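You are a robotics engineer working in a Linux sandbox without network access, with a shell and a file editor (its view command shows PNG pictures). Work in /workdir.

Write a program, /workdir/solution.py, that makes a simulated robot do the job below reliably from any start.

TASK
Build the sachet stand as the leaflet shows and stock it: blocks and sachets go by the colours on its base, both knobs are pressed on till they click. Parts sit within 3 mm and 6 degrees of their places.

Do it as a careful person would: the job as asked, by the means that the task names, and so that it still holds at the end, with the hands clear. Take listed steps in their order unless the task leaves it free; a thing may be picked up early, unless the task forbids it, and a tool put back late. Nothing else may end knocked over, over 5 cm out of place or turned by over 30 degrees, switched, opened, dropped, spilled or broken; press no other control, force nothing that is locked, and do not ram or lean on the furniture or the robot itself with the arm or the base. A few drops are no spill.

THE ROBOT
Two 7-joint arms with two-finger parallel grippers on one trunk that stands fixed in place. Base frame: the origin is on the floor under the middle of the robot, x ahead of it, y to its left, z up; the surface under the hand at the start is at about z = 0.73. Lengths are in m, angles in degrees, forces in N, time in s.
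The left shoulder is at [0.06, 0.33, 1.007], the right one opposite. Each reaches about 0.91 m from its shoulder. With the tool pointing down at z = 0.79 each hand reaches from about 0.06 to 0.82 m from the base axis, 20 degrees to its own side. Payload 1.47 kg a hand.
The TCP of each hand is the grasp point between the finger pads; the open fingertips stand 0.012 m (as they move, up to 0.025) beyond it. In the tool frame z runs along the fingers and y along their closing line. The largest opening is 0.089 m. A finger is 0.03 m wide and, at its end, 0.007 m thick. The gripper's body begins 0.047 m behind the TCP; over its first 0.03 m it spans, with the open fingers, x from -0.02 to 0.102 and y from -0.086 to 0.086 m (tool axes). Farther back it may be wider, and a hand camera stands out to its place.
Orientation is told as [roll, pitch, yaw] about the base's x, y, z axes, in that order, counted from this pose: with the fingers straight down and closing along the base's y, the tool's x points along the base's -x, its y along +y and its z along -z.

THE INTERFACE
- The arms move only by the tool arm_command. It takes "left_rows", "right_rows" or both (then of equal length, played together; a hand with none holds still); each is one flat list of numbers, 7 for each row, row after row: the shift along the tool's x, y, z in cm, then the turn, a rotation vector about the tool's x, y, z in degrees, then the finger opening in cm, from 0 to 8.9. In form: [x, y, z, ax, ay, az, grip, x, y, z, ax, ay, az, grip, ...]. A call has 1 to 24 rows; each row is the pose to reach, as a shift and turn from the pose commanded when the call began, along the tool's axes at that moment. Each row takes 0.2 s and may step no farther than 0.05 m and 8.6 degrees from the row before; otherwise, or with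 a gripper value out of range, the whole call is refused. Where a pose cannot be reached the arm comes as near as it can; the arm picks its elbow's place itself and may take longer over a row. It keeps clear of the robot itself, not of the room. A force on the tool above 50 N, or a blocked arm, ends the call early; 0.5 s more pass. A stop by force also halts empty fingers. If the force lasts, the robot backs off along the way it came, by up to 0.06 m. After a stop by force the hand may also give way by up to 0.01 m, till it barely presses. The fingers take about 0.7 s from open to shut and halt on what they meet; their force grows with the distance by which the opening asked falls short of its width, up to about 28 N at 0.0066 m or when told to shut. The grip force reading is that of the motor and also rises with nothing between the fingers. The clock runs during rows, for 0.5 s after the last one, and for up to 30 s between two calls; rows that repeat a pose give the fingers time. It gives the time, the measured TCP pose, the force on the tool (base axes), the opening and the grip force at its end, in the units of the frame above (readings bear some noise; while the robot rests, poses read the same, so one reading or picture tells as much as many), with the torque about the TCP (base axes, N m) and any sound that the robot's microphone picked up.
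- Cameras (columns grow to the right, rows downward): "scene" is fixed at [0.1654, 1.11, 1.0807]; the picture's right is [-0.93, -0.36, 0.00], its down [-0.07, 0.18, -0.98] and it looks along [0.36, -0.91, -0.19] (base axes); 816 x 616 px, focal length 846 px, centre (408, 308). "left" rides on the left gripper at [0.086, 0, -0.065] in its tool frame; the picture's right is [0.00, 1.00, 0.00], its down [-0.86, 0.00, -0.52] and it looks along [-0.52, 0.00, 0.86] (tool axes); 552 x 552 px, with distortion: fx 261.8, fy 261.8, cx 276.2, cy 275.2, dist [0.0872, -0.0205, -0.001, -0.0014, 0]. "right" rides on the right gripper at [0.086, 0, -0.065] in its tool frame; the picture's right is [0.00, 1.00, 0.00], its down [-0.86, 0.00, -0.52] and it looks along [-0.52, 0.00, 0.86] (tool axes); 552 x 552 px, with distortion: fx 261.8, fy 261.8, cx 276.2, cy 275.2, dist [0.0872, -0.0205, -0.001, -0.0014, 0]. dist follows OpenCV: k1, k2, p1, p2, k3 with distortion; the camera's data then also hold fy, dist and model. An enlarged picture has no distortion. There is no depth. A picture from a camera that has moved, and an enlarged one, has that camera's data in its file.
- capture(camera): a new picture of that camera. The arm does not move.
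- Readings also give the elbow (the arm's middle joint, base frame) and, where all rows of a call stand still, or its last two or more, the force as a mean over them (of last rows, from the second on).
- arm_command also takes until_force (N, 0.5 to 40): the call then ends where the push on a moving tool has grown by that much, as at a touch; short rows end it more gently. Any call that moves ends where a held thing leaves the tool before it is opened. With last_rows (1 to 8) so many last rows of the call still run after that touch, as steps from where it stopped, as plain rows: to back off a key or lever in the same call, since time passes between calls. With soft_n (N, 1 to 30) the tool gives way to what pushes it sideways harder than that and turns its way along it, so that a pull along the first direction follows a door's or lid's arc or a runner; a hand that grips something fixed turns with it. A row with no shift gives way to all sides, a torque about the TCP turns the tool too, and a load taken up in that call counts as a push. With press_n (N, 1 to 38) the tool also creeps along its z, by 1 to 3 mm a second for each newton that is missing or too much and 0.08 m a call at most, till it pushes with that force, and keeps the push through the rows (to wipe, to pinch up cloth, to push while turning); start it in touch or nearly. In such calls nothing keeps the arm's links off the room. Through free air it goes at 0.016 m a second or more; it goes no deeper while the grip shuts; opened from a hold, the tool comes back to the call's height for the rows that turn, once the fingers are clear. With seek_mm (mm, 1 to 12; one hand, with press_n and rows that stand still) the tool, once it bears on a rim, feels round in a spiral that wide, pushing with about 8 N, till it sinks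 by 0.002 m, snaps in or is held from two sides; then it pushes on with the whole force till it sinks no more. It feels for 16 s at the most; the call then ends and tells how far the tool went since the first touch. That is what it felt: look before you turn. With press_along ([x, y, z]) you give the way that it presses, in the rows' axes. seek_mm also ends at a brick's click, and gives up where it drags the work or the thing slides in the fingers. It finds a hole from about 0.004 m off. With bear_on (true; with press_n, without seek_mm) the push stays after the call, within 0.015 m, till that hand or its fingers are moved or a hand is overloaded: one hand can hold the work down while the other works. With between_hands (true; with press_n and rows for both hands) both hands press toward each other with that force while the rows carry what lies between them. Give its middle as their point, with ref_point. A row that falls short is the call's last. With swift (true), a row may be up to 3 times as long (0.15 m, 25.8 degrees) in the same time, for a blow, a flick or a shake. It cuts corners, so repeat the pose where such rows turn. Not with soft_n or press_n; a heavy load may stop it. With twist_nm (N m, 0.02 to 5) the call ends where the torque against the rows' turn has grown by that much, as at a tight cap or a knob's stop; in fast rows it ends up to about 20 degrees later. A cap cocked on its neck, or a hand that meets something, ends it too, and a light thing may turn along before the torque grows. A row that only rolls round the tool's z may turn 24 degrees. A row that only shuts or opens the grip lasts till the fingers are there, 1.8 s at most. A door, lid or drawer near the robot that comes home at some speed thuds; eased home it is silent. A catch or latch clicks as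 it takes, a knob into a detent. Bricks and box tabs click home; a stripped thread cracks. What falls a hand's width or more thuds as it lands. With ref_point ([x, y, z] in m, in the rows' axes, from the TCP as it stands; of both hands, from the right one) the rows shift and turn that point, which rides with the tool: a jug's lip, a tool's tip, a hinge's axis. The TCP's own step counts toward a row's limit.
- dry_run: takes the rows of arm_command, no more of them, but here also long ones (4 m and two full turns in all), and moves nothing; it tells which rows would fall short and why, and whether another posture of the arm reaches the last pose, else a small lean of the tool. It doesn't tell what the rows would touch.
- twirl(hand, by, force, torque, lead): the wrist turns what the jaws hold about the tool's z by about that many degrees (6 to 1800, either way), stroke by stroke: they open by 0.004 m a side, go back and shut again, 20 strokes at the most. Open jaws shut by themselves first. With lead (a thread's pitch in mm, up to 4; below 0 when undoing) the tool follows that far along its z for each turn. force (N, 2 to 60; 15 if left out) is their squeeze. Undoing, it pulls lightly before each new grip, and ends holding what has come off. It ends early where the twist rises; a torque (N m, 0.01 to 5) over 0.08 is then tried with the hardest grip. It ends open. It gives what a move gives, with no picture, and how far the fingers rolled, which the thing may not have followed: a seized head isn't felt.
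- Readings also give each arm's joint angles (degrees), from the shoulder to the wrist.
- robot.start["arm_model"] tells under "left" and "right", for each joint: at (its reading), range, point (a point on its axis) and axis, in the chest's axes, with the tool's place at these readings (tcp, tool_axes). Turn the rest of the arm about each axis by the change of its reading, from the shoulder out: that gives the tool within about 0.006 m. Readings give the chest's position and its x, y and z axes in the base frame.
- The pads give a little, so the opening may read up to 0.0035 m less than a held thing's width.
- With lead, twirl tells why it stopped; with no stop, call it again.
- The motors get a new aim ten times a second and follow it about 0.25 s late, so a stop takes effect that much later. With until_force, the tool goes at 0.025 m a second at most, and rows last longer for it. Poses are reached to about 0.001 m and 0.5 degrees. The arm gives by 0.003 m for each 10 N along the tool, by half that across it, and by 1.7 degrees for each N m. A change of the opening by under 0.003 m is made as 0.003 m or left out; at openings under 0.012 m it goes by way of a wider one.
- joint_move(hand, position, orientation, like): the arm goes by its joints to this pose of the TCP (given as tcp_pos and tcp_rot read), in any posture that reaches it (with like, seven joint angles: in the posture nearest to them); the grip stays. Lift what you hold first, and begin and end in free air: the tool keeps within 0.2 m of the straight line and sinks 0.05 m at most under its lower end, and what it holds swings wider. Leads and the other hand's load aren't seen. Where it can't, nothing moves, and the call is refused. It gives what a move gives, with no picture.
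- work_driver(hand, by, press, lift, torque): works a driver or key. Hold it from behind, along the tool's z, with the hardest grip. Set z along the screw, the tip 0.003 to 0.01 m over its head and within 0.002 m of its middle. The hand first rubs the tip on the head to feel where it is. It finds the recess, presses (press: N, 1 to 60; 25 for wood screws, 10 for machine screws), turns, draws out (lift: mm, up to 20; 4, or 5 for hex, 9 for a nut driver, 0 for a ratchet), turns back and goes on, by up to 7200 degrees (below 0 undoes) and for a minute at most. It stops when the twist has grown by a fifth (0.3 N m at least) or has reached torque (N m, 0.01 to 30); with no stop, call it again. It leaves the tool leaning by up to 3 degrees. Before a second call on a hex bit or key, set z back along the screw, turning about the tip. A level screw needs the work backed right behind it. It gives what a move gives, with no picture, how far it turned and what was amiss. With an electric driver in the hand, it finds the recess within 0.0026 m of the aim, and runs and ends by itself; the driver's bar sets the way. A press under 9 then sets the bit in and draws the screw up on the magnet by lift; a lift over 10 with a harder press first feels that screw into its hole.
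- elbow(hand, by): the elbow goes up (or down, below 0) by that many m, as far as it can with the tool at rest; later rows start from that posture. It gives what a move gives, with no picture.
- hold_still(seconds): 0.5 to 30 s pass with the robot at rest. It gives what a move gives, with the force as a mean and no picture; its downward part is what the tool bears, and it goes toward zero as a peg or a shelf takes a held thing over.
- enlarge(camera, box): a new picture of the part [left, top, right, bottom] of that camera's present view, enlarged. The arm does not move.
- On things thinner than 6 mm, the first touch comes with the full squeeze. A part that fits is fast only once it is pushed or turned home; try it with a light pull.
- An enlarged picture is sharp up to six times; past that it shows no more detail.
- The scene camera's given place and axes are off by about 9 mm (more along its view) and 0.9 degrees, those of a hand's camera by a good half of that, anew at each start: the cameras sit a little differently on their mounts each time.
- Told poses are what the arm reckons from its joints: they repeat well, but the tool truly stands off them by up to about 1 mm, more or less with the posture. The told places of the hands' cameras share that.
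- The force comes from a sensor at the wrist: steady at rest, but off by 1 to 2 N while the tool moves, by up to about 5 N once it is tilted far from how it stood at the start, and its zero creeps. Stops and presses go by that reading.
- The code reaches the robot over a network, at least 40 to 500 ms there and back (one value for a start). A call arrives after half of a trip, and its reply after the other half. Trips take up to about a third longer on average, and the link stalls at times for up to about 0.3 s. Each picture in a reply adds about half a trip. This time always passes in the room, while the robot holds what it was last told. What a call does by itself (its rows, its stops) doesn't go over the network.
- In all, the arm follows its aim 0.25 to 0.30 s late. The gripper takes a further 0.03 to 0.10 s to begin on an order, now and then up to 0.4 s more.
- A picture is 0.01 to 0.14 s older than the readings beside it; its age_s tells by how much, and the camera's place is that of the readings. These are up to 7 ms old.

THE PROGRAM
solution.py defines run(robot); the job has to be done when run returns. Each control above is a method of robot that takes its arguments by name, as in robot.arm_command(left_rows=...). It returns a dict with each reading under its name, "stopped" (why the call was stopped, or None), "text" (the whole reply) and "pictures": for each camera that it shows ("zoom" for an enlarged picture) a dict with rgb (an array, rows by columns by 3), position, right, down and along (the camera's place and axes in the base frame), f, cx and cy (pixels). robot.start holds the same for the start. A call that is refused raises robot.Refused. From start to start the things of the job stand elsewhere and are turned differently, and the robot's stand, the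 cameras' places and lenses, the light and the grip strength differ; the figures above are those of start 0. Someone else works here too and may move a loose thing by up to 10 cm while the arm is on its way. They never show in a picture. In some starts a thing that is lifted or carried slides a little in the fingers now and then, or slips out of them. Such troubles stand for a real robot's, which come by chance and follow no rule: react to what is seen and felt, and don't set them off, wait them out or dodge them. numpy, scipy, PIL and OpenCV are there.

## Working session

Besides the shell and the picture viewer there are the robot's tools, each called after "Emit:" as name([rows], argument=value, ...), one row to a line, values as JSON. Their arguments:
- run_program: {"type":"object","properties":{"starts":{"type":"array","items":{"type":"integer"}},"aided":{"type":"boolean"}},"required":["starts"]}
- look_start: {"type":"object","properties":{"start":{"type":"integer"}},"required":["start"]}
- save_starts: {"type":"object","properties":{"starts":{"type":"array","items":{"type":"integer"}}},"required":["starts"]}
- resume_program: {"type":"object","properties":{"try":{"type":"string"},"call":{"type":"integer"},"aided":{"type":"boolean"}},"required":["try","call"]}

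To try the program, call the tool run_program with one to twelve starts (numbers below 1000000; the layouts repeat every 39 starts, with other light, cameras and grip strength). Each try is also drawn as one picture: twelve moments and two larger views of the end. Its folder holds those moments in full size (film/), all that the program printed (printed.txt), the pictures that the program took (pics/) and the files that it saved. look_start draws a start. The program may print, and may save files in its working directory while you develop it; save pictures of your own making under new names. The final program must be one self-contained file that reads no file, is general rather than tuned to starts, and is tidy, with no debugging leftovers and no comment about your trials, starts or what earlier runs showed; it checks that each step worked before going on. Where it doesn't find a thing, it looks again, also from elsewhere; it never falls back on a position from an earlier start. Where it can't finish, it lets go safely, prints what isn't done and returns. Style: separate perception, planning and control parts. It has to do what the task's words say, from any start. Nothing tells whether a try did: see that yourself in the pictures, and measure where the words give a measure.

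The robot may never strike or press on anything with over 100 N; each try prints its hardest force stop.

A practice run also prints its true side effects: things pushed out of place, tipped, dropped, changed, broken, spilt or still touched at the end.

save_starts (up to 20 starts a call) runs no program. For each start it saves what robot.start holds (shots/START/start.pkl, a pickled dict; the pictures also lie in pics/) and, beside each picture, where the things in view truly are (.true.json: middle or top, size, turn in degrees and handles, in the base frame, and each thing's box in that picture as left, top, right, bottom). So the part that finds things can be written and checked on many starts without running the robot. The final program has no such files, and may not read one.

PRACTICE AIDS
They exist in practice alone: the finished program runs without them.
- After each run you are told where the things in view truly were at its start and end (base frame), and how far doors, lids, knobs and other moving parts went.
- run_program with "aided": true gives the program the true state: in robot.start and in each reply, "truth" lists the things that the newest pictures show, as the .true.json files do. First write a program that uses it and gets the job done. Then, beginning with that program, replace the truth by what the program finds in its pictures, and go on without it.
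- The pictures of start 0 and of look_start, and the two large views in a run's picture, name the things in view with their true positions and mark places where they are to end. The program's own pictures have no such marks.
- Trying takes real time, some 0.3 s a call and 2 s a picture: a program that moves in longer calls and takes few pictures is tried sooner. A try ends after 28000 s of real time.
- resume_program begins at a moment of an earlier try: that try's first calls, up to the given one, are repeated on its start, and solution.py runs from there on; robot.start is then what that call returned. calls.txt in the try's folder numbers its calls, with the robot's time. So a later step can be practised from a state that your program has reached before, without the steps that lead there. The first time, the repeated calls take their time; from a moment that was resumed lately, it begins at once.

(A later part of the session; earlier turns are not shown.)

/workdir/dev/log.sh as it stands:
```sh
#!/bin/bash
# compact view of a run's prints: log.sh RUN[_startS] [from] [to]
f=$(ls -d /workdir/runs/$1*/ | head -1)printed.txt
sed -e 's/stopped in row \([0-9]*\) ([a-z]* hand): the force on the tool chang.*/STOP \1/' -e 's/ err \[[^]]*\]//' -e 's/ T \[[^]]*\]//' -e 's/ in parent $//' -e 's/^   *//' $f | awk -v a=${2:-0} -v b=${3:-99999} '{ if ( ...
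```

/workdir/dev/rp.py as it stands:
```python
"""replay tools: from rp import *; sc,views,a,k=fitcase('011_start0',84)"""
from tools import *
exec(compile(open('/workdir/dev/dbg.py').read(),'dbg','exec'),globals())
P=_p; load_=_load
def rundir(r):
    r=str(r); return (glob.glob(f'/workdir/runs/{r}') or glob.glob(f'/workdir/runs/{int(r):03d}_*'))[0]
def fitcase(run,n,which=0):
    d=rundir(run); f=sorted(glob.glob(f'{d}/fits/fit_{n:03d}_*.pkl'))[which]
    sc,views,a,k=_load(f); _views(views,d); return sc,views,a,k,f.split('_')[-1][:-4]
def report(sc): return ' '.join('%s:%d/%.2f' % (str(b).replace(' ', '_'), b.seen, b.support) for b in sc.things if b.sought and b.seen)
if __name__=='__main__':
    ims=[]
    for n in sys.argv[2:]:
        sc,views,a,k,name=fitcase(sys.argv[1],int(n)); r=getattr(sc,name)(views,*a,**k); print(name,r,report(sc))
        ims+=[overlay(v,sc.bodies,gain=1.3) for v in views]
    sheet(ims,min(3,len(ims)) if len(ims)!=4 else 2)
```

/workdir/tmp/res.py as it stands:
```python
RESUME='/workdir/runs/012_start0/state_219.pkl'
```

View /workdir/runs/013_start0/film.png

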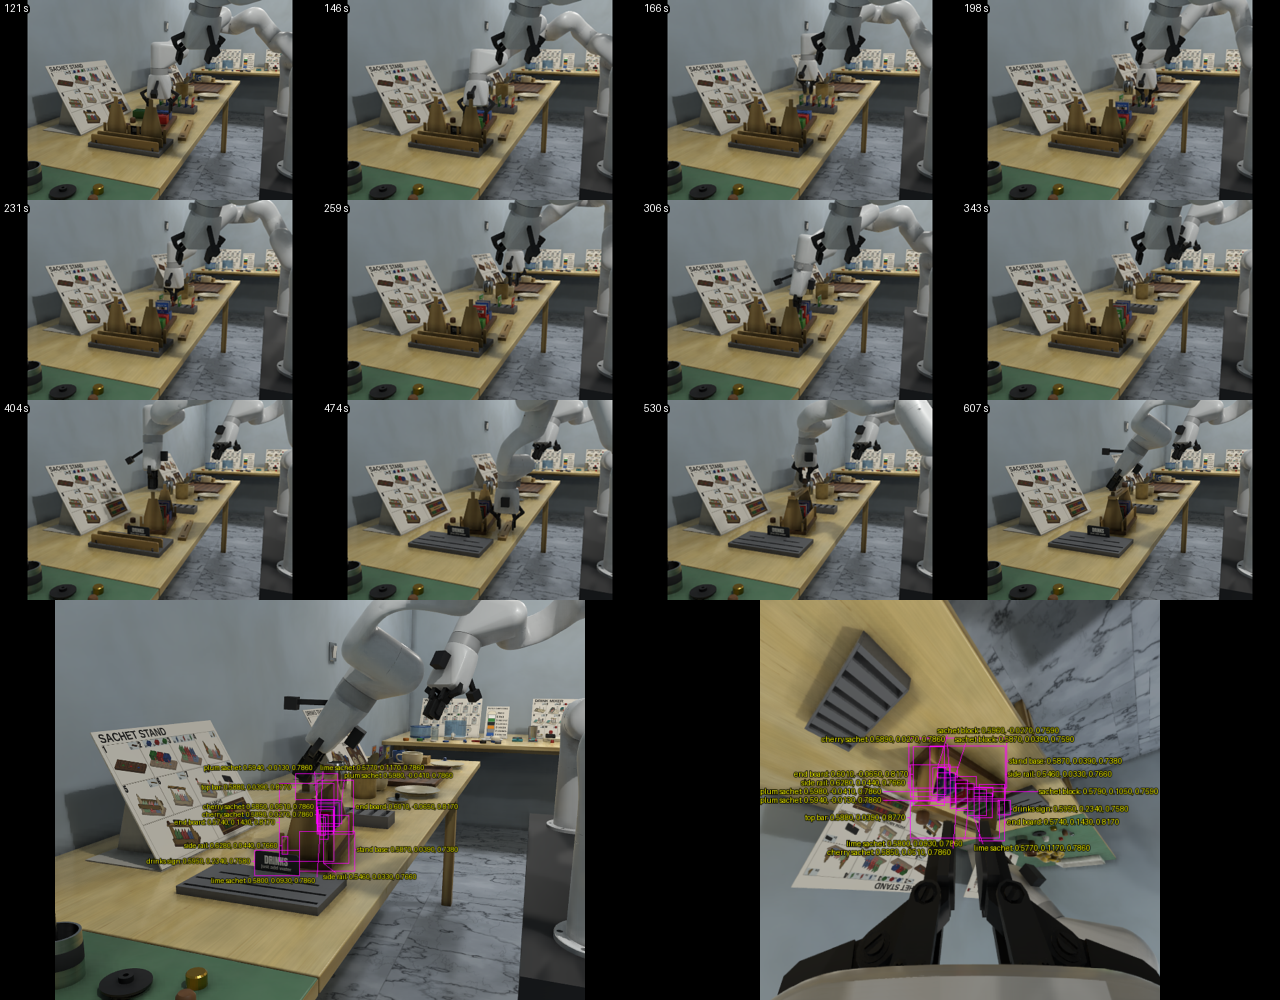

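```bash
cd /workdir && dev/log.sh 013 219 428 | grep -A1 'inspect' | grep '^at'; python3 dev/rp.py 13 347
```

```text
at (580.6 91.7 745.0 | -0.6 2.5 -172.2) in parent (52.8 -0.4 15.1 | -1.1 -1.5 90.3)
at (601.5 -64.6 734.8 | -0.3 -0.1 -172.5) in parent (-105.2 -1.1 5.3 | 0.2 -0.1 89.9)
at (573.4 143.4 736.3 | -0.2 -0.2 -172.4) in parent (104.8 0.2 6.4 | 0.2 -0.0 90.1)
at (546.0 34.5 745.0 | -0.4 -0.6 97.6) in parent (0.6 41.7 14.1 | -0.7 -0.1 0.1)
at (628.8 44.8 746.4 | 0.2 -0.2 97.6) in parent (0.3 -42.3 16.3 | -0.0 -0.2 0.0)
at (587.4 39.0 871.0 | 0.1 0.1 97.6) in parent (-0.6 1.6 141.5 | 0.2 -0.0 0.0)
at (601.4 -64.2 885.0 | -0.3 0.5 -172.3) in parent (-105.1 -0.8 155.0 | -0.1 -0.4 90.1)
measure True base:154/0.97 end_board:425/0.65 end_board:198/0.86 top_bar:1166/0.95
```

View /workdir/tmp/m.png

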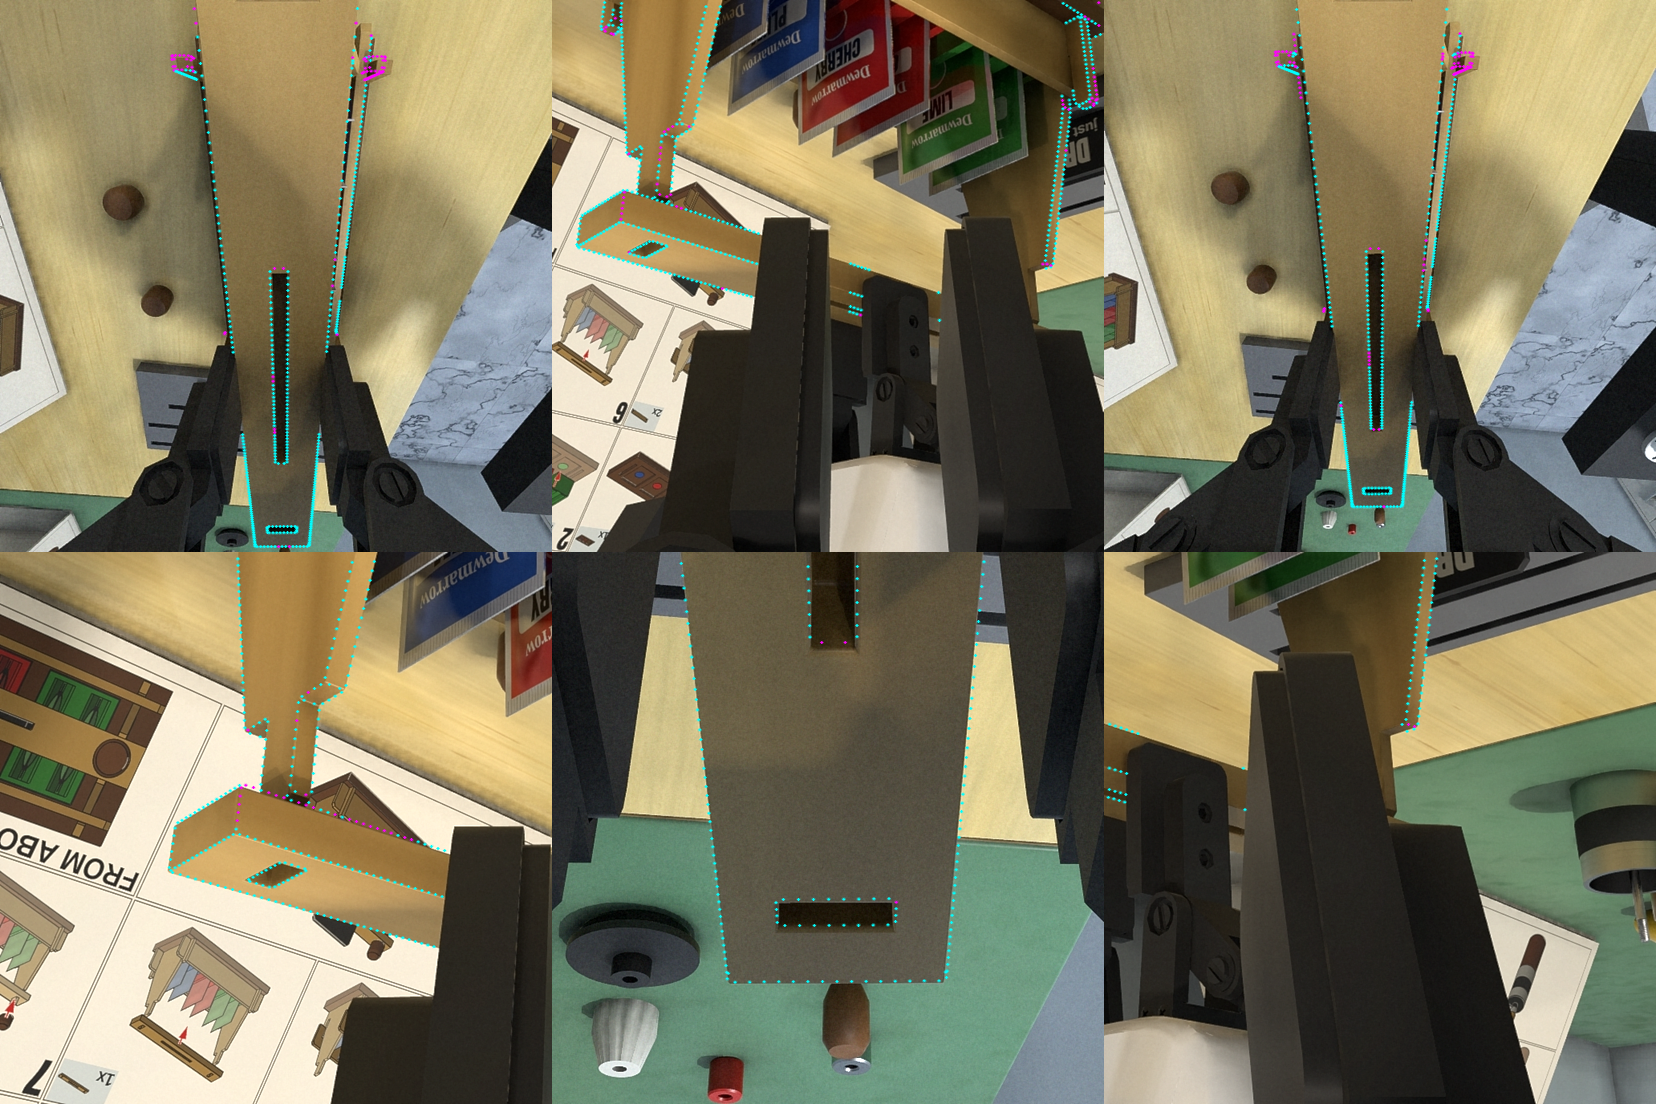

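```bash
cd /workdir && python3 dev/rp.py 13 414 420; python3 - <<'E'
import cv2
m=cv2.imread('/workdir/tmp/m.png'); print(m.shape)
import numpy as np
t=lambda k:m[k//3*552:k//3*552+552,k%3*552:k%3*552+552]
cv2.imwrite('/workdir/tmp/m.png',np.vstack([np.hstack([t(2),t(3)]),np.hstack([t(6),t(7)])]))
E
```

```text
measure True base:8/1.00 end_board:117/0.97 knob:137/0.92
measure True base:8/1.00 end_board:121/0.98 knob:138/0.94
(1656, 1656, 3)
```

View /workdir/tmp/m.png

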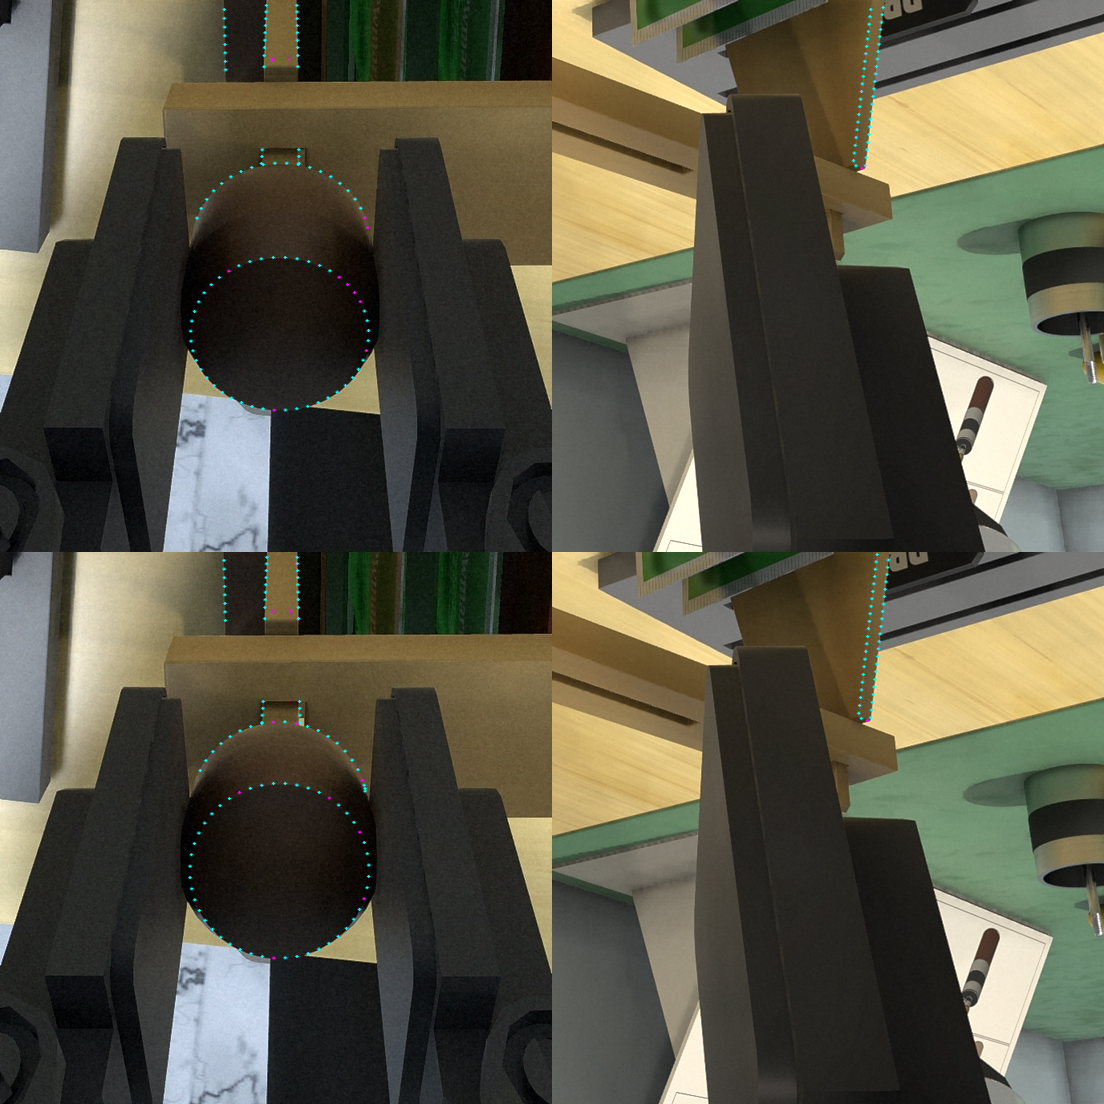

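```bash
cd /workdir; ls; ls src dev; wc -l src/* dev/*; cat dev/mk.sh dev/res.sh dev/log.sh
```

```text
dev
pics
runs
shots
show.py
show2.py
solution.py
src
start0
tmp
dev:
ba.py
dbg.py
e1.py
e2.py
e3.py
e4.py
e5.py
e6.py
e7.py
explib.py
log.sh
mk.sh
mont.py
ortho0.py
rec.py
res.sh
rp.py
t1.py
t10.py
t11.py
t12.py
t13.py
t2.py
t3.py
t4.py
t5.py
t6.py
t7.py
t8.py
t9.py
tools.py

src:
00_head.py
10_geometry.py
20_kit.py
30_edges.py
40_finding.py
45_scene.py
50_kinematics.py
55_planning.py
58_leaflet.py
70_control.py
90_task.py
    10 src/00_head.py
   170 src/10_geometry.py
   128 src/20_kit.py
   268 src/30_edges.py
   123 src/40_finding.py
   150 src/45_scene.py
   114 src/50_kinematics.py
   227 src/55_planning.py
    78 src/58_leaflet.py
   133 src/70_control.py
   195 src/90_task.py
    40 dev/ba.py
    91 dev/dbg.py
    10 dev/e1.py
    14 dev/e2.py
    24 dev/e3.py
    21 dev/e4.py
    33 dev/e5.py
    30 dev/e6.py
    13 dev/e7.py
    55 dev/explib.py
     4 dev/log.sh
     8 dev/mk.sh
    17 dev/mont.py
    15 dev/ortho0.py
    19 dev/rec.py
     3 dev/res.sh
    16 dev/rp.py
    27 dev/t1.py
    19 dev/t10.py
     6 dev/t11.py
     7 dev/t12.py
     8 dev/t13.py
     8 dev/t2.py
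    26 dev/t3.py
    14 dev/t4.py
     7 dev/t5.py
    59 dev/t6.py
    33 dev/t7.py
    18 dev/t8.py
    34 dev/t9.py
    59 dev/tools.py
  2334 total
#!/bin/bash
# mk.sh [extra files]: assemble solution.py
cd /workdir
python3 - "$@" <<'P'
import glob,sys
fs=sorted(glob.glob('src/*.py'))+sys.argv[1:]
open('solution.py','w').write('\n\n\n'.join(open(f).read().strip('\n') for f in fs)+'\n')
P
#!/bin/bash
# res.sh RUN CALL : build solution.py for resuming
cd /workdir; d=$(ls -d runs/$(printf %03d $1)_*${3:-}); echo "RESUME='/workdir/$d/state_$(printf %03d $2).pkl'" > tmp/res.py; dev/mk.sh dev/dbg.py tmp/res.py; basename $d
#!/bin/bash
# compact view of a run's prints: log.sh RUN[_startS] [from] [to]
f=$(ls -d /workdir/runs/$1*/ | head -1)printed.txt
sed -e 's/stopped in row \([0-9]*\) ([a-z]* hand): the force on the tool chang.*/STOP \1/' -e 's/ err \[[^]]*\]//' -e 's/ T \[[^]]*\]//' -e 's/ in parent $//' -e 's/^   *//' $f | awk -v a=${2:-0} -v b=${3:-99999} '{ if (match($0,/(#|fit_)[0-9]+/)) {s=substr($0,RSTART,RLENGTH); gsub(/[^0-9]/,"",s); n=s+0} if (n>=a && n<=b) print }' | cut -c1-220
```

```bash
cd /workdir; cat src/00_head.py src/10_geometry.py src/20_kit.py
```

```text
"""Build the sachet stand as its leaflet shows, and stock it."""

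import functools
import itertools

import cv2
import numpy as np
from scipy import fft, ndimage
from scipy.spatial import ConvexHull
from scipy.spatial.transform import Rotation
# ----------------------------------------------------------------------------
# Geometry.  Lengths are in millimetres, angles in degrees, poses are 4x4.
# ----------------------------------------------------------------------------

UP = np.array([0.0, 0.0, 1.0])


def pose(xyz=(0, 0, 0), yaw=0.0, pitch=0.0, roll=0.0):
    T = np.eye(4)
    T[:3, :3] = Rotation.from_euler("xyz", [roll, pitch, yaw], degrees=True).as_matrix()
    T[:3, 3] = xyz
    return T


def shift(x=0.0, y=0.0, z=0.0):
    T = np.eye(4)
    T[:3, 3] = x, y, z
    return T


def twist(v):
    """The pose made of a shift v[:3] and a rotation vector v[3:]."""
    T = shift(*v[:3])
    T[:3, :3] = cv2.Rodrigues(np.radians(np.asarray(v[3:], float)))[0]
    return T


def untwist(T):
    return np.r_[T[:3, 3], Rotation.from_matrix(T[:3, :3]).as_rotvec(degrees=True)]


def inv(T):
    out = np.eye(4)
    out[:3, :3] = T[:3, :3].T
    out[:3, 3] = -T[:3, :3].T @ T[:3, 3]
    return out


def apply(T, points):
    return np.asarray(points, float) @ T[:3, :3].T + T[:3, 3]


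def gap(A, B):
    """Distance and angle between two poses."""
    v = untwist(inv(A) @ B)
    return np.linalg.norm(v[:3]), np.linalg.norm(v[3:])


def blend(A, B, s):
    return A @ twist(s * untwist(inv(A) @ B))


def raised(T, height):
    return shift(z=height) @ T


def heading(T):
    return np.degrees(np.arctan2(T[1, 0], T[0, 0]))


def lean(T):
    return np.degrees(np.arccos(np.clip(T[2, 2], -1, 1)))


def wrap(angle, period=360.0):
    return (angle + period / 2) % period - period / 2


def unit(v):
    v = np.asarray(v, float)
    return v / np.maximum(np.linalg.norm(v, axis=-1, keepdims=True), 1e-12)


def box(x0, x1, y0, y1, z0, z1):
    return np.array(list(itertools.product((x0, x1), (y0, y1), (z0, z1))), float)


def loop(corners):
    corners = np.asarray(corners, float)
    return list(zip(corners, np.roll(corners, -1, axis=0)))


def rectangle(x, y, half_x, half_y, z):
    return np.array([(x + a * half_x, y + b * half_y, z) for a, b in ((1, 1), (-1, 1), (-1, -1), (1, -1))])


def circle(x, y, radius, z, n=20):
    a = np.arange(n) * 2 * np.pi / n
    return np.c_[x + radius * np.cos(a), y + radius * np.sin(a), np.full(n, z)]


def frustum_edges(top, bottom):
    return loop(top) + loop(bottom) + list(zip(top, bottom))


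def sample(edges, step):
    """Evenly spaced points on the edges, and the edges' directions there."""
    points, tangents = [np.zeros((0, 3))], [np.zeros((0, 3))]
    for a, b in edges:
        n = max(1, int(round(np.linalg.norm(b - a) / step)))
        points.append(a + (np.arange(n)[:, None] + 0.5) / n * (b - a))
        tangents.append(np.tile(unit(b - a), (n, 1)))
    return np.vstack(points), np.vstack(tangents)


def creases(hull):
    for k, (corners, beside) in enumerate(zip(hull.simplices, hull.neighbors)):
        for j in range(3):
            if beside[j] > k and hull.equations[k, :3] @ hull.equations[beside[j], :3] < 0.9999:
                yield hull.points[corners[j - 1]], hull.points[corners[j - 2]]


class Shape:
    """A rigid part: convex solids, which hide and collide, and edges, which show in pictures."""

    def __init__(self, solids, edges=(), step=3.0):
        hulls = [ConvexHull(np.asarray(s, float)) for s in solids]
        faces = [np.unique(h.equations.round(6), axis=0) for h in hulls]
        most = max(len(f) for f in faces)
        self.planes = np.array([f[np.arange(most) % len(f)] for f in faces])
        self.corners = np.vstack([h.points[h.vertices] for h in hulls])
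        self.low, self.high = self.corners.min(0), self.corners.max(0)
        self.middle, self.radius = (self.low + self.high) / 2, np.linalg.norm(self.high - self.low) / 2
        self.wire = np.vstack([self.corners, sample([e for h in hulls for e in creases(h)], 5.0)[0]])
        self.points, self.tangents = sample(edges, step)

    def outline(self, eye):
        """Edge points and their directions as seen from eye (all in the part's frame)."""
        return self.points, self.tangents

    def heights(self, points):
        return (points @ self.planes[..., :3].reshape(-1, 3).T).reshape(-1, *self.planes.shape[:2]) + self.planes[..., 3]

    def distance(self, points):
        """How far points lie outside the part (at least); negative inside."""
        return self.heights(points).max(2).min(1)

    def nearest(self, points, limit):
        """The least of these distances, or limit if that is less."""
        near = ((points > self.low - limit) & (points < self.high + limit)).all(1)
        return min(limit, self.distance(points[near]).min()) if near.any() else limit

    def hides(self, points, eye, margin):
        """Which points the part, grown by margin, hides from eye."""
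        off_line = np.linalg.norm(np.cross(unit(points - eye), self.middle - eye), axis=1)
        hidden = off_line < self.radius + 2 * abs(margin)
        a = self.heights(points[hidden]) - margin
        slope = self.heights(eye[None]) - margin - a
        t = -a / np.where(np.abs(slope) < 1e-9, 1e-9, slope)
        enter = np.where(slope <= -1e-9, t, 0.0).max(2).clip(0, None)
        leave = np.where(slope > -1e-9, t, 1.0).min(2).clip(None, 1)
        hidden[hidden] = (leave > enter).any(1)
        return hidden


class Turned(Shape):
    """A cylinder with a bevelled top; where its sides show depends on the eye."""

    def __init__(self, radius, shoulder, crown, height):
        rings = [(radius, 0), (radius, shoulder), (crown, height)]
        super().__init__([np.vstack([circle(0, 0, r, z, 24) for r, z in rings])],
                         loop(circle(0, 0, radius, 0, 48)) + loop(circle(0, 0, crown, height, 48)))
        self.girth, self.levels = radius, np.linspace(1, shoulder - 1, 12)

    def outline(self, eye):
        towards = np.arctan2(eye[1], eye[0])
        aside = np.arccos(self.girth / max(np.hypot(*eye[:2]), self.girth))
        sides = [(self.girth * np.cos(a), self.girth * np.sin(a), z)
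                 for a in (towards - aside, towards + aside) for z in self.levels]
        return np.vstack([self.points, sides]), np.vstack([self.tangents, np.tile(UP, (len(sides), 1))])
# ----------------------------------------------------------------------------
# The kit and the gripper.  Each part's frame lies in the middle of its foot, x along it, z up.
# ----------------------------------------------------------------------------

TABLE = 730.0
FULLY_OPEN = 88.8
CAMERA = pose((86, 0, -65), yaw=90, roll=-31.13)

# Logarithms of red and of blue against green, and of the brightness against the table's.
TINTS = {"red": (0.95, -0.03, -0.5), "green": (-0.62, -0.57, -0.3), "blue": (-0.35, 0.53, -0.4),
         "walnut": (0.22, -0.18, -0.75), "oak": (0.13, -0.28, -0.1), "grey": (-0.04, 0.05, -0.7),
         "black": (-0.02, 0.04, -1.2), "paper": (-0.02, 0.0, 0.0)}
COLOURS = ("red", "green", "blue")


def slab(half_x, half_y, height, openings=(), step=3.0):
    """A cuboid with rectangular openings (x, y, half_x, half_y) in its top."""
    edges = frustum_edges(rectangle(0, 0, half_x, half_y, height), rectangle(0, 0, half_x, half_y, 0))
    edges += [edge for opening in openings for edge in loop(rectangle(*opening, height))]
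    return Shape([box(-half_x, half_x, -half_y, half_y, 0, height)], edges, step)


def plate(thickness, half_outline, pieces, step=2.5):
    """A symmetric upright plate, from the right half of its outline and convex pieces that fill it."""
    def face(corners, side):
        return np.array([(x, side * thickness / 2, z) for x, z in corners], float)

    outline = mirrored(half_outline)
    return Shape([np.vstack([face(p, 1), face(p, -1)]) for p in pieces],
                 frustum_edges(face(outline, 1), face(outline, -1)), step)


def mirrored(half):
    return [*half, *((-x, z) for x, z in half[::-1])]


def both_sides(piece):
    return [piece, [(-x, z) for x, z in piece]]


def sachet_shape():
    def sheet(half_x, y, z0, z1):
        return np.array([(half_x, y, z0), (half_x, y, z1), (-half_x, y, z1), (-half_x, y, z0)])

    rim = sheet(32.5, 0, 0, 82)
    seals = [edge for y in (-0.6, 0.6) for edge in loop(sheet(29.7, y, 3.7, 77.1))]
    return Shape([np.vstack([rim, box(-16, 16, -3.2, 3.2, 20, 58)])], loop(rim) + seals, 2.0)


def board_shape():
    half = [(28.4, 0), (30, 2.5), (30, 10), (55, 10), (55, 58.5), (53.5, 60), (47, 60), (45.5, 57),
            (45.5, 30), (38.5, 30), (38.5, 57), (18, 135), (7, 135), (7, 159.5), (5.3, 162)]
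    return plate(6, half, [mirrored([*half[:2], (30, 20)]), mirrored([(55, 10), (55, 30)]),
                           mirrored([(38.5, 10), *half[10:12]]), mirrored([(7, 100), *half[13:]]),
                           *both_sides([*half[3:8], (45.5, 10)])])


def rail_shape():
    half = [(99.8, 0), (101.5, 2.5), (101.5, 20), (108.5, 20), (108.5, 2.5), (110.2, 0), (125, 0), (125, 36), (121, 40)]
    return plate(6, half, [mirrored([*half[:2], (101.5, 40)]), mirrored([(125, 20), *half[7:]]),
                           *both_sides([*half[4:8], (108.5, 36)])])


def sign_shape():
    half = [(43.5, 0), (45, 3), (45, 43), (41, 47)]
    return plate(4, half, [mirrored(half)], 2.0)


class Kind:
    """A sort of part.

    grips:  for each axis that the fingers may close along, how far aside and how deep they may bite
    entry:  how far above its seat the part first meets the stand
    play:   how closely it has to be lined up there, along and across
    slack:  how far it can shift and turn once it is seated
    """

    def __init__(self, name, shape, tint=None, grips=(), entry=0.0, play=(0.5, 0.5), turns=(0, 180),
                 slack=(0.5, 0.5, 0.1, 0.1, 0.1, 0.6)):
        self.name, self.shape, self.tint, self.grips = name, shape, tint, grips
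        self.entry, self.play, self.turns, self.slack = entry, np.array(play), turns, slack


POCKETS = (-66, 0, 66)
POCKET_FLOOR = 11.0
ALONG, ACROSS = (1.0, 0.0, 0.0), (0.0, 1.0, 0.0)

BASE = Kind("base", slab(125, 56, 16, [(x, 0, 26.75, 37.75) for x in POCKETS]
                         + [(x, 0, 3.4, 30.4) for x in (-105, 105)]), "walnut")
PLATE_RACK = Kind("rack of boards", slab(132.3, 72, 15, step=4), "grey")
SACHET_RACK = Kind("rack of sachets", slab(102.5, 37, 30, [(34.2 * (k - 2.5), 0, 7.5, 34) for k in range(6)]), "grey")
BLOCK = Kind("block", slab(37, 26, 36, [(0, y, 34, 7.4) for y in (-13.5, 13.5)], 2.0),
             grips=[(ACROSS, (0, 10, 20), (14, 20, 26)), (ALONG, (0, 10), (14, 20, 26))], entry=5, play=(0.4, 0.4))
SACHET = Kind("sachet", sachet_shape(), grips=[(ACROSS, (0, 12, 24), (23, 28))], entry=32, play=(0.7, 1.2))
BOARD = Kind("end board", board_shape(), "oak", [(ACROSS, (0, 12, 24, 36), (30, 40, 52))], 10, (0.8, 0.25),
             slack=(0.3, 0.3, 0.1, 0.6, 0.1, 0.4))
RAIL = Kind("side rail", rail_shape(), "oak", [(ACROSS, (0, 33), (9, 14)), (ACROSS, range(72, 128, 4), (16, 24, 32))], 50, (0.6, 0.6))
BAR = Kind("top bar", slab(125, 15, 12, [(0, 0, 45.5, 2.45), (-105, 0, 3.55, 7.7), (105, 0, 3.55, 7.7)], 2.0), "oak",
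           [(ACROSS, (0, 16, 32), (10.5, 8.5))], 27, (0.25, 0.7), slack=(0.7, 0.6, 0.3, 0.5, 0.1, 0.3))
KNOB = Kind("knob", Turned(13, 17, 11, 21), "walnut",
            [((np.cos(a), np.sin(a), 0.0), (0, 4, 8, 11), (11, 14, 17)) for a in np.radians(range(0, 180, 30))],
            15, (0.7, 0.7), range(0, 360, 30))
SIGN = Kind("sign", sign_shape(), "black", [(ACROSS, (0, 12, 24), (18, 26))], 7, (0.8, 0.25))

PLATE_SLOTS = [(SIGN, shift(0, -57, 5)), (BOARD, shift(-68, -19, 5)), (BOARD, shift(68, -19, 5)),
               (RAIL, shift(0, 19, 5)), (RAIL, shift(0, 57, 5))]
SACHET_SLOTS = [pose((34.2 * (k - 2.5), 0, 4), 90) for k in range(6)]


def fingertip(opening):
    """How far the fingertips stand beyond the TCP."""
    return np.sqrt(55 ** 2 - (opening / 2 - 8) ** 2) - 30


@functools.lru_cache(maxsize=None)
def gripper_shape(opening, pads=True, camera=True):
    h, t = opening / 2, fingertip(opening)
    elbow_y, elbow_z = np.interp(opening, (0, 50, 89), (53, 72, 86)), np.interp(opening, (0, 50, 89), (-42, -54, -70))
    link = [(h + 3, t - 46), (h + 14, t - 37), (h + 18, t - 43), (elbow_y, elbow_z + 4), (50, -85), (30, -50)]
    solids = [box(-32, 32, -52, 52, -130, -44), box(-48, 48, -50, 50, -290, -130), box(-62, -30, -20, 20, -122, -78)]
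    for side in (1, -1):
        solids.append(np.array([(x, side * y, z) for y, z in link for x in (-13, 13)]))
        solids.append(box(-8.5, 8.5, side * (h + 7), side * (h + 13), t - 40, t - 10))
        if pads:
            solids.append(box(-15.3, 15.3, side * h, side * (h + 7), t - 45, t))
    if camera:
        solids.append(np.vstack([box(68, 106, -17, 17, -92, -47), box(30, 35, -8, 8, -130, -115)]))
    return Shape(solids)
```

```bash
cd /workdir; cat src/30_edges.py
```

```text
# ----------------------------------------------------------------------------
# Perception, part 1: cameras, and fitting the parts' edges to pictures.
# ----------------------------------------------------------------------------

FIXED = (0,) * 6


class Frame:
    """A pose within its parent.  A fit may move it from its prior by about its spread."""

    def __init__(self, T=None, parent=None, spread=FIXED):
        self.T, self.parent = np.eye(4) if T is None else T.copy(), parent
        self.loosen(spread)

    def loosen(self, spread):
        self.prior, self.spread = self.T.copy(), np.array(spread, float)

    @property
    def world(self):
        return self.T if self.parent is None else self.parent.world @ self.T

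    @property
    def chain(self):
        return [self] + ([] if self.parent is None else self.parent.chain)

    def attach(self, parent, world=None):
        world = self.world if world is None else world
        self.T, self.parent = world.copy() if parent is None else inv(parent.world) @ world, parent


class Body(Frame):
    """A shape at a pose.  A fit seeks its edges, unless it only stands in the way."""

    def __init__(self, shape, T, parent=None):
        super().__init__(T, parent)
        self.shape, self.sought = shape, False
        self.seen = self.matched = 0

    @property
    def support(self):
        return self.matched / max(self.seen, 1)

    @property
    def corners(self):
        return apply(self.world, self.shape.corners)

    @property
    def middle(self):
        return apply(self.world, self.shape.middle)


class View:
    """A picture and its camera: the told place, corrected for the mount and for the arm's own error."""

    def __init__(self, picture, mount, play=None):
        self.rgb = np.ascontiguousarray(picture["rgb"])
        self.size = np.array(self.rgb.shape[1::-1])
        self.focal = np.array([picture["f"], picture.get("fy", picture["f"])], float)
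        self.centre = np.array([picture["cx"], picture["cy"]]) - 0.5
        self.dist = np.asarray(picture.get("dist", np.zeros(5)), float)
        self.told = shift(*(1000 * np.asarray(picture["position"])))
        axes = np.array([picture["right"], picture["down"], picture["along"]]).T
        self.told[:3, :3] = Rotation.from_matrix(axes).as_matrix()
        self.mount, self.play, self.screens = mount, play or Frame(), []
        self.tone = cv2.GaussianBlur(np.log(self.rgb.astype(np.float32) + 14), (0, 0), 0.8)
        self.grain = 1.5 * float(np.median(np.abs(np.diff(self.tone, axis=1)).mean(2))) + 0.001

    @property
    def T(self):
        return self.told @ self.mount.T @ self.play.T

    def pixels(self, local):
        """Pixels of points given in the camera's frame; far outside the picture where they are out of sight."""
        n = local[..., :2] / np.maximum(local[..., 2:], 1.0)
        r2 = (n ** 2).sum(-1, keepdims=True)
        k1, k2, p1, p2, k3 = self.dist
        skew = 2 * n * (n @ [p2, p1])[..., None] + r2 * [p2, p1]
        bent = n * (1 + r2 * (k1 + r2 * (k2 + r2 * k3))) + skew
        return np.where(r2 < 3.5, bent, n * 10) * self.focal + self.centre

    def project(self, points):
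        return self.pixels(apply(inv(self.T), points))

    def rays(self, pixels):
        K = np.array([[self.focal[0], 0, self.centre[0]], [0, self.focal[1], self.centre[1]], [0, 0, 1]])
        n = cv2.undistortPoints(np.asarray(pixels, float).reshape(-1, 1, 2), K, self.dist)[:, 0]
        return np.c_[n, np.ones(len(n))] @ self.T[:3, :3].T

    def on_level(self, pixels, z):
        rays, eye = self.rays(pixels), self.T[:3, 3]
        return eye + rays * ((z - eye[2]) / rays[:, 2:])

    def inside(self, pixels, border=2):
        return ((pixels > border) & (pixels < self.size - 1 - border)).all(-1)

    def shows(self, points, bodies=()):
        """Which points are in the picture, hidden neither by the grippers nor by the bodies."""
        shown = self.inside(self.project(points))
        eye = self.T[:3, 3]
        for other in [*bodies, *self.screens]:
            back = inv(other.world)
            margin = -0.25 if other.sought else 1.0
            shown[shown] = ~other.shape.hides(apply(back, points[shown]), apply(back, eye), margin)
        return shown


def lookup(image, pixels):
    """Interpolated values of the image at an (a, b, 2) array of pixels."""
    return cv2.remap(image, pixels.astype(np.float32), None, cv2.INTER_LINEAR, borderMode=cv2.BORDER_REPLICATE)


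class Trace:
    """The edge points of one body in one view, and the steps of tone found across them."""

    def __init__(self, view, body, points, tangents, reach):
        self.view, self.body = view, body
        relative = inv(view.T) @ body.world
        local = apply(relative, points)
        pixels = view.pixels(local)
        along = view.pixels(apply(relative, points + 0.5 * tangents)) - pixels
        zoom = view.focal[0] / np.maximum(local[:, 2], 1.0)
        keep = np.linalg.norm(along, axis=1) > 0.12 * zoom
        self.points, self.origin, self.zoom = points[keep], pixels[keep], zoom[keep]
        self.count = len(self.points)
        if not self.count:
            return
        along = unit(along[keep])
        self.normals = np.c_[-along[:, 1], along[:, 0]]
        self.half = int(np.clip(reach * np.median(self.zoom), 3, 80)) + 3
        across = np.arange(-self.half - 1, self.half + 2)
        lines = self.origin[:, None] + across[:, None] * self.normals[:, None]
        tone = np.mean([lookup(view.tone, lines + s * along[:, None]) for s in (-3, -1.5, 0, 1.5, 3)], axis=0)
        slope = np.sqrt((((tone[:, 2:] - tone[:, :-2]) / 2) ** 2).mean(2)) * view.inside(lines[:, 1:-1], 1)
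        left, middle, right = slope[:, :-2], slope[:, 1:-1], slope[:, 2:]
        peak = np.where((middle > left) & (middle >= right), middle, 0)
        best = np.argsort(-peak, axis=1)[:, :8]
        left, middle, right, peak = (np.take_along_axis(a, best, 1) for a in (left, middle, right, peak))
        self.steps = best + 1 - self.half + (right - left) / np.maximum(4 * middle - 2 * left - 2 * right, 1e-9)
        near = ndimage.maximum_filter1d(slope, 9, axis=1)[:, 1:-1]
        contrast = (peak / np.maximum(np.take_along_axis(near, best, 1), 1e-9)) ** 0.7
        excess = np.clip(peak - 1.2 * view.grain, 0, None)
        self.strength = contrast * excess / (excess + 2.0 * view.grain + 0.004)

    def offsets(self):
        """Where the edge points now fall along their search lines, and how that changes with each frame."""
        view, camera = self.view, self.view.T
        local = apply(inv(camera) @ self.body.world, self.points)
        pixels = view.pixels(local)
        g = np.stack([((view.pixels(local + 0.01 * e) - pixels) * self.normals).sum(1) / 0.01
                      for e in np.eye(3)], axis=1)
        slopes = dict.fromkeys((view.mount, view.play), -np.c_[g, np.radians(np.cross(local, g))])
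        for frame in self.body.chain:
            back = inv(frame.world) @ camera
            own = g @ back[:3, :3].T
            slopes[frame] = np.c_[own, np.radians(np.cross(apply(back, local), own))]
        return ((pixels - self.origin) * self.normals).sum(1), slopes

    def match(self, offsets, width):
        """The way from each point to its most likely step of tone, in pixels, and the trust in that."""
        ways = self.steps - offsets[:, None]
        trust = self.strength * np.exp(-0.5 * (ways / self.width(width)[:, None]) ** 2)
        best = trust.argmax(1)[:, None]
        return np.take_along_axis(ways, best, 1)[:, 0], np.take_along_axis(trust, best, 1)[:, 0]

    def width(self, millimetres):
        return np.hypot(millimetres * self.zoom, 0.6)

    def scores(self, moves, width):
        """How well the edges would fit if the points were moved by each row of moves (pixels)."""
        line = np.arange(-2 * self.half, 2 * self.half + 1) / 2
        table = (self.strength[:, :, None] * np.exp(
            -0.5 * ((self.steps[:, :, None] - line) / self.width(width)[:, None, None]) ** 2)).max(1)
        table[:, [0, -1]] = 0
        index = np.clip(np.rint(2 * moves + 2 * self.half).astype(np.int32), 0, len(line) - 1)
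        return table[np.arange(self.count), index].sum(1)


def trace_all(views, bodies, reach, carrier=None):
    """The traces of the sought bodies, or only those that move with the frame carrier."""
    traces = []
    for view in views:
        sought = [b for b in bodies if b.sought and carrier in (None, view.play, *b.chain)]
        if not sought:
            continue
        outlines = [b.shape.outline(apply(inv(b.world), view.T[:3, 3])) for b in sought]
        shown = view.shows(np.vstack([apply(b.world, o[0]) for b, o in zip(sought, outlines)]), bodies)
        parts = np.split(shown, np.cumsum([len(o[0]) for o in outlines])[:-1])
        traces += [Trace(view, b, o[0][keep], o[1][keep], reach)
                   for b, o, keep in zip(sought, outlines, parts) if keep.any()]
    return [t for t in traces if t.count]


def hunt(views, bodies, frame, spans, rounds=3, draws=2500):
    """Search widely for the frame's pose, within spans (shifts and turns about its own axes)."""
    spans, back = np.array(spans, float), inv(frame.world)
    radius = max((np.linalg.norm(apply(back, b.corners), axis=1).mean() for b in bodies if frame in b.chain), default=0)
    size = max(spans[:3].max(), np.radians(spans[3:].max()) * radius)
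    traces = trace_all(views, bodies, 1.6 * size, frame)
    if not traces:
        return
    slopes = [t.offsets()[1][frame] for t in traces]
    random = np.random.default_rng(0)
    leaders, scale = np.zeros((1, 6)), 1.0
    for _ in range(rounds):
        tries = leaders[random.integers(len(leaders), size=draws)] + scale * spans * random.uniform(-1, 1, (draws, 6))
        tries = np.vstack([leaders, tries.clip(-spans, spans)])
        width = max(0.12 * scale * size, 0.25)
        score = sum(t.scores(tries @ s.T, width) for t, s in zip(traces, slopes))
        score = score * (1 - 0.01 * ((tries / np.maximum(spans, 1e-9)) ** 2).sum(1))
        leaders = tries[np.argsort(-score)[:draws // 150]]
        scale *= 0.35
    frame.T = frame.T @ twist(leaders[0])


def hunt_from(views, bodies, frame, starts, spans):
    """Search from each of the starts and keep the best pose: the present one, unless another is clearly better."""
    results = []
    for k, T in enumerate([frame.T, *starts]):
        frame.T = T.copy()
        if k:
            hunt(views, bodies, frame, spans, 2)
        if not any(max(gap(frame.T, other)) < 0.7 for _, other in results):
            frame.prior = frame.T.copy()
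            results.append((refine(views, bodies, (0.6, 0.3), frame) * (1.0 if k else 1.04), frame.T))
    frame.T = max(results, key=lambda r: r[0])[1]
    frame.prior = frame.T.copy()


def refine(views, bodies, widths=(0.8, 0.4, 0.2), only=None):
    """Adjust the loose frames together, or only one, till the edges lie on the steps of tone.  Returns how well."""
    frames = [*(f for b in bodies if b.sought for f in b.chain), *(v.mount for v in views), *(v.play for v in views)]
    frames = [f for f in dict.fromkeys(frames) if f.spread.any() and only in (None, f)]
    columns = {f: 6 * k + np.arange(6) for k, f in enumerate(frames)}
    stiffness = np.concatenate([1 / np.maximum(f.spread, 1e-4) ** 2 for f in frames] + [np.zeros(0)])
    for width in widths:
        traces = trace_all(views, bodies, 3 * width, only)
        for _ in range(3 if frames else 0):
            H = np.diag(stiffness)
            g = -stiffness * np.concatenate([untwist(inv(f.prior) @ f.T) for f in frames])
            for trace in traces:
                offsets, slopes = trace.offsets()
                ways, trust = trace.match(offsets, width)
                loose = [f for f in slopes if f in columns]
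                if loose:
                    J, index = np.hstack([slopes[f] for f in loose]), np.concatenate([columns[f] for f in loose])
                    weighted = J.T * (trust / (2 * trace.width(width)) ** 2)
                    H[np.ix_(index, index)] += weighted @ J
                    g[index] += weighted @ ways
            step = np.linalg.solve(H, g)
            for frame in frames:
                frame.T = frame.T @ twist(step[columns[frame]])
    for body in bodies:
        body.seen = body.matched = 0
    total = 0.0
    for trace in traces:
        trust = trace.match(trace.offsets()[0], 0.3)[1]
        trace.body.seen += trace.count
        trace.body.matched += int((trust > 0.2).sum())
        total += trust.sum()
    return total / (sum(t.count for t in traces) + 30)


def prepare(bodies, spreads):
    """Set up a fit: the frames in spreads are loose, and what rides on them shows its edges."""
    for frame in dict.fromkeys([*spreads, *(f for b in bodies for f in b.chain)]):
        frame.loosen(spreads.get(frame, FIXED))
    for body in bodies:
        body.sought = any(f in spreads for f in body.chain)
```

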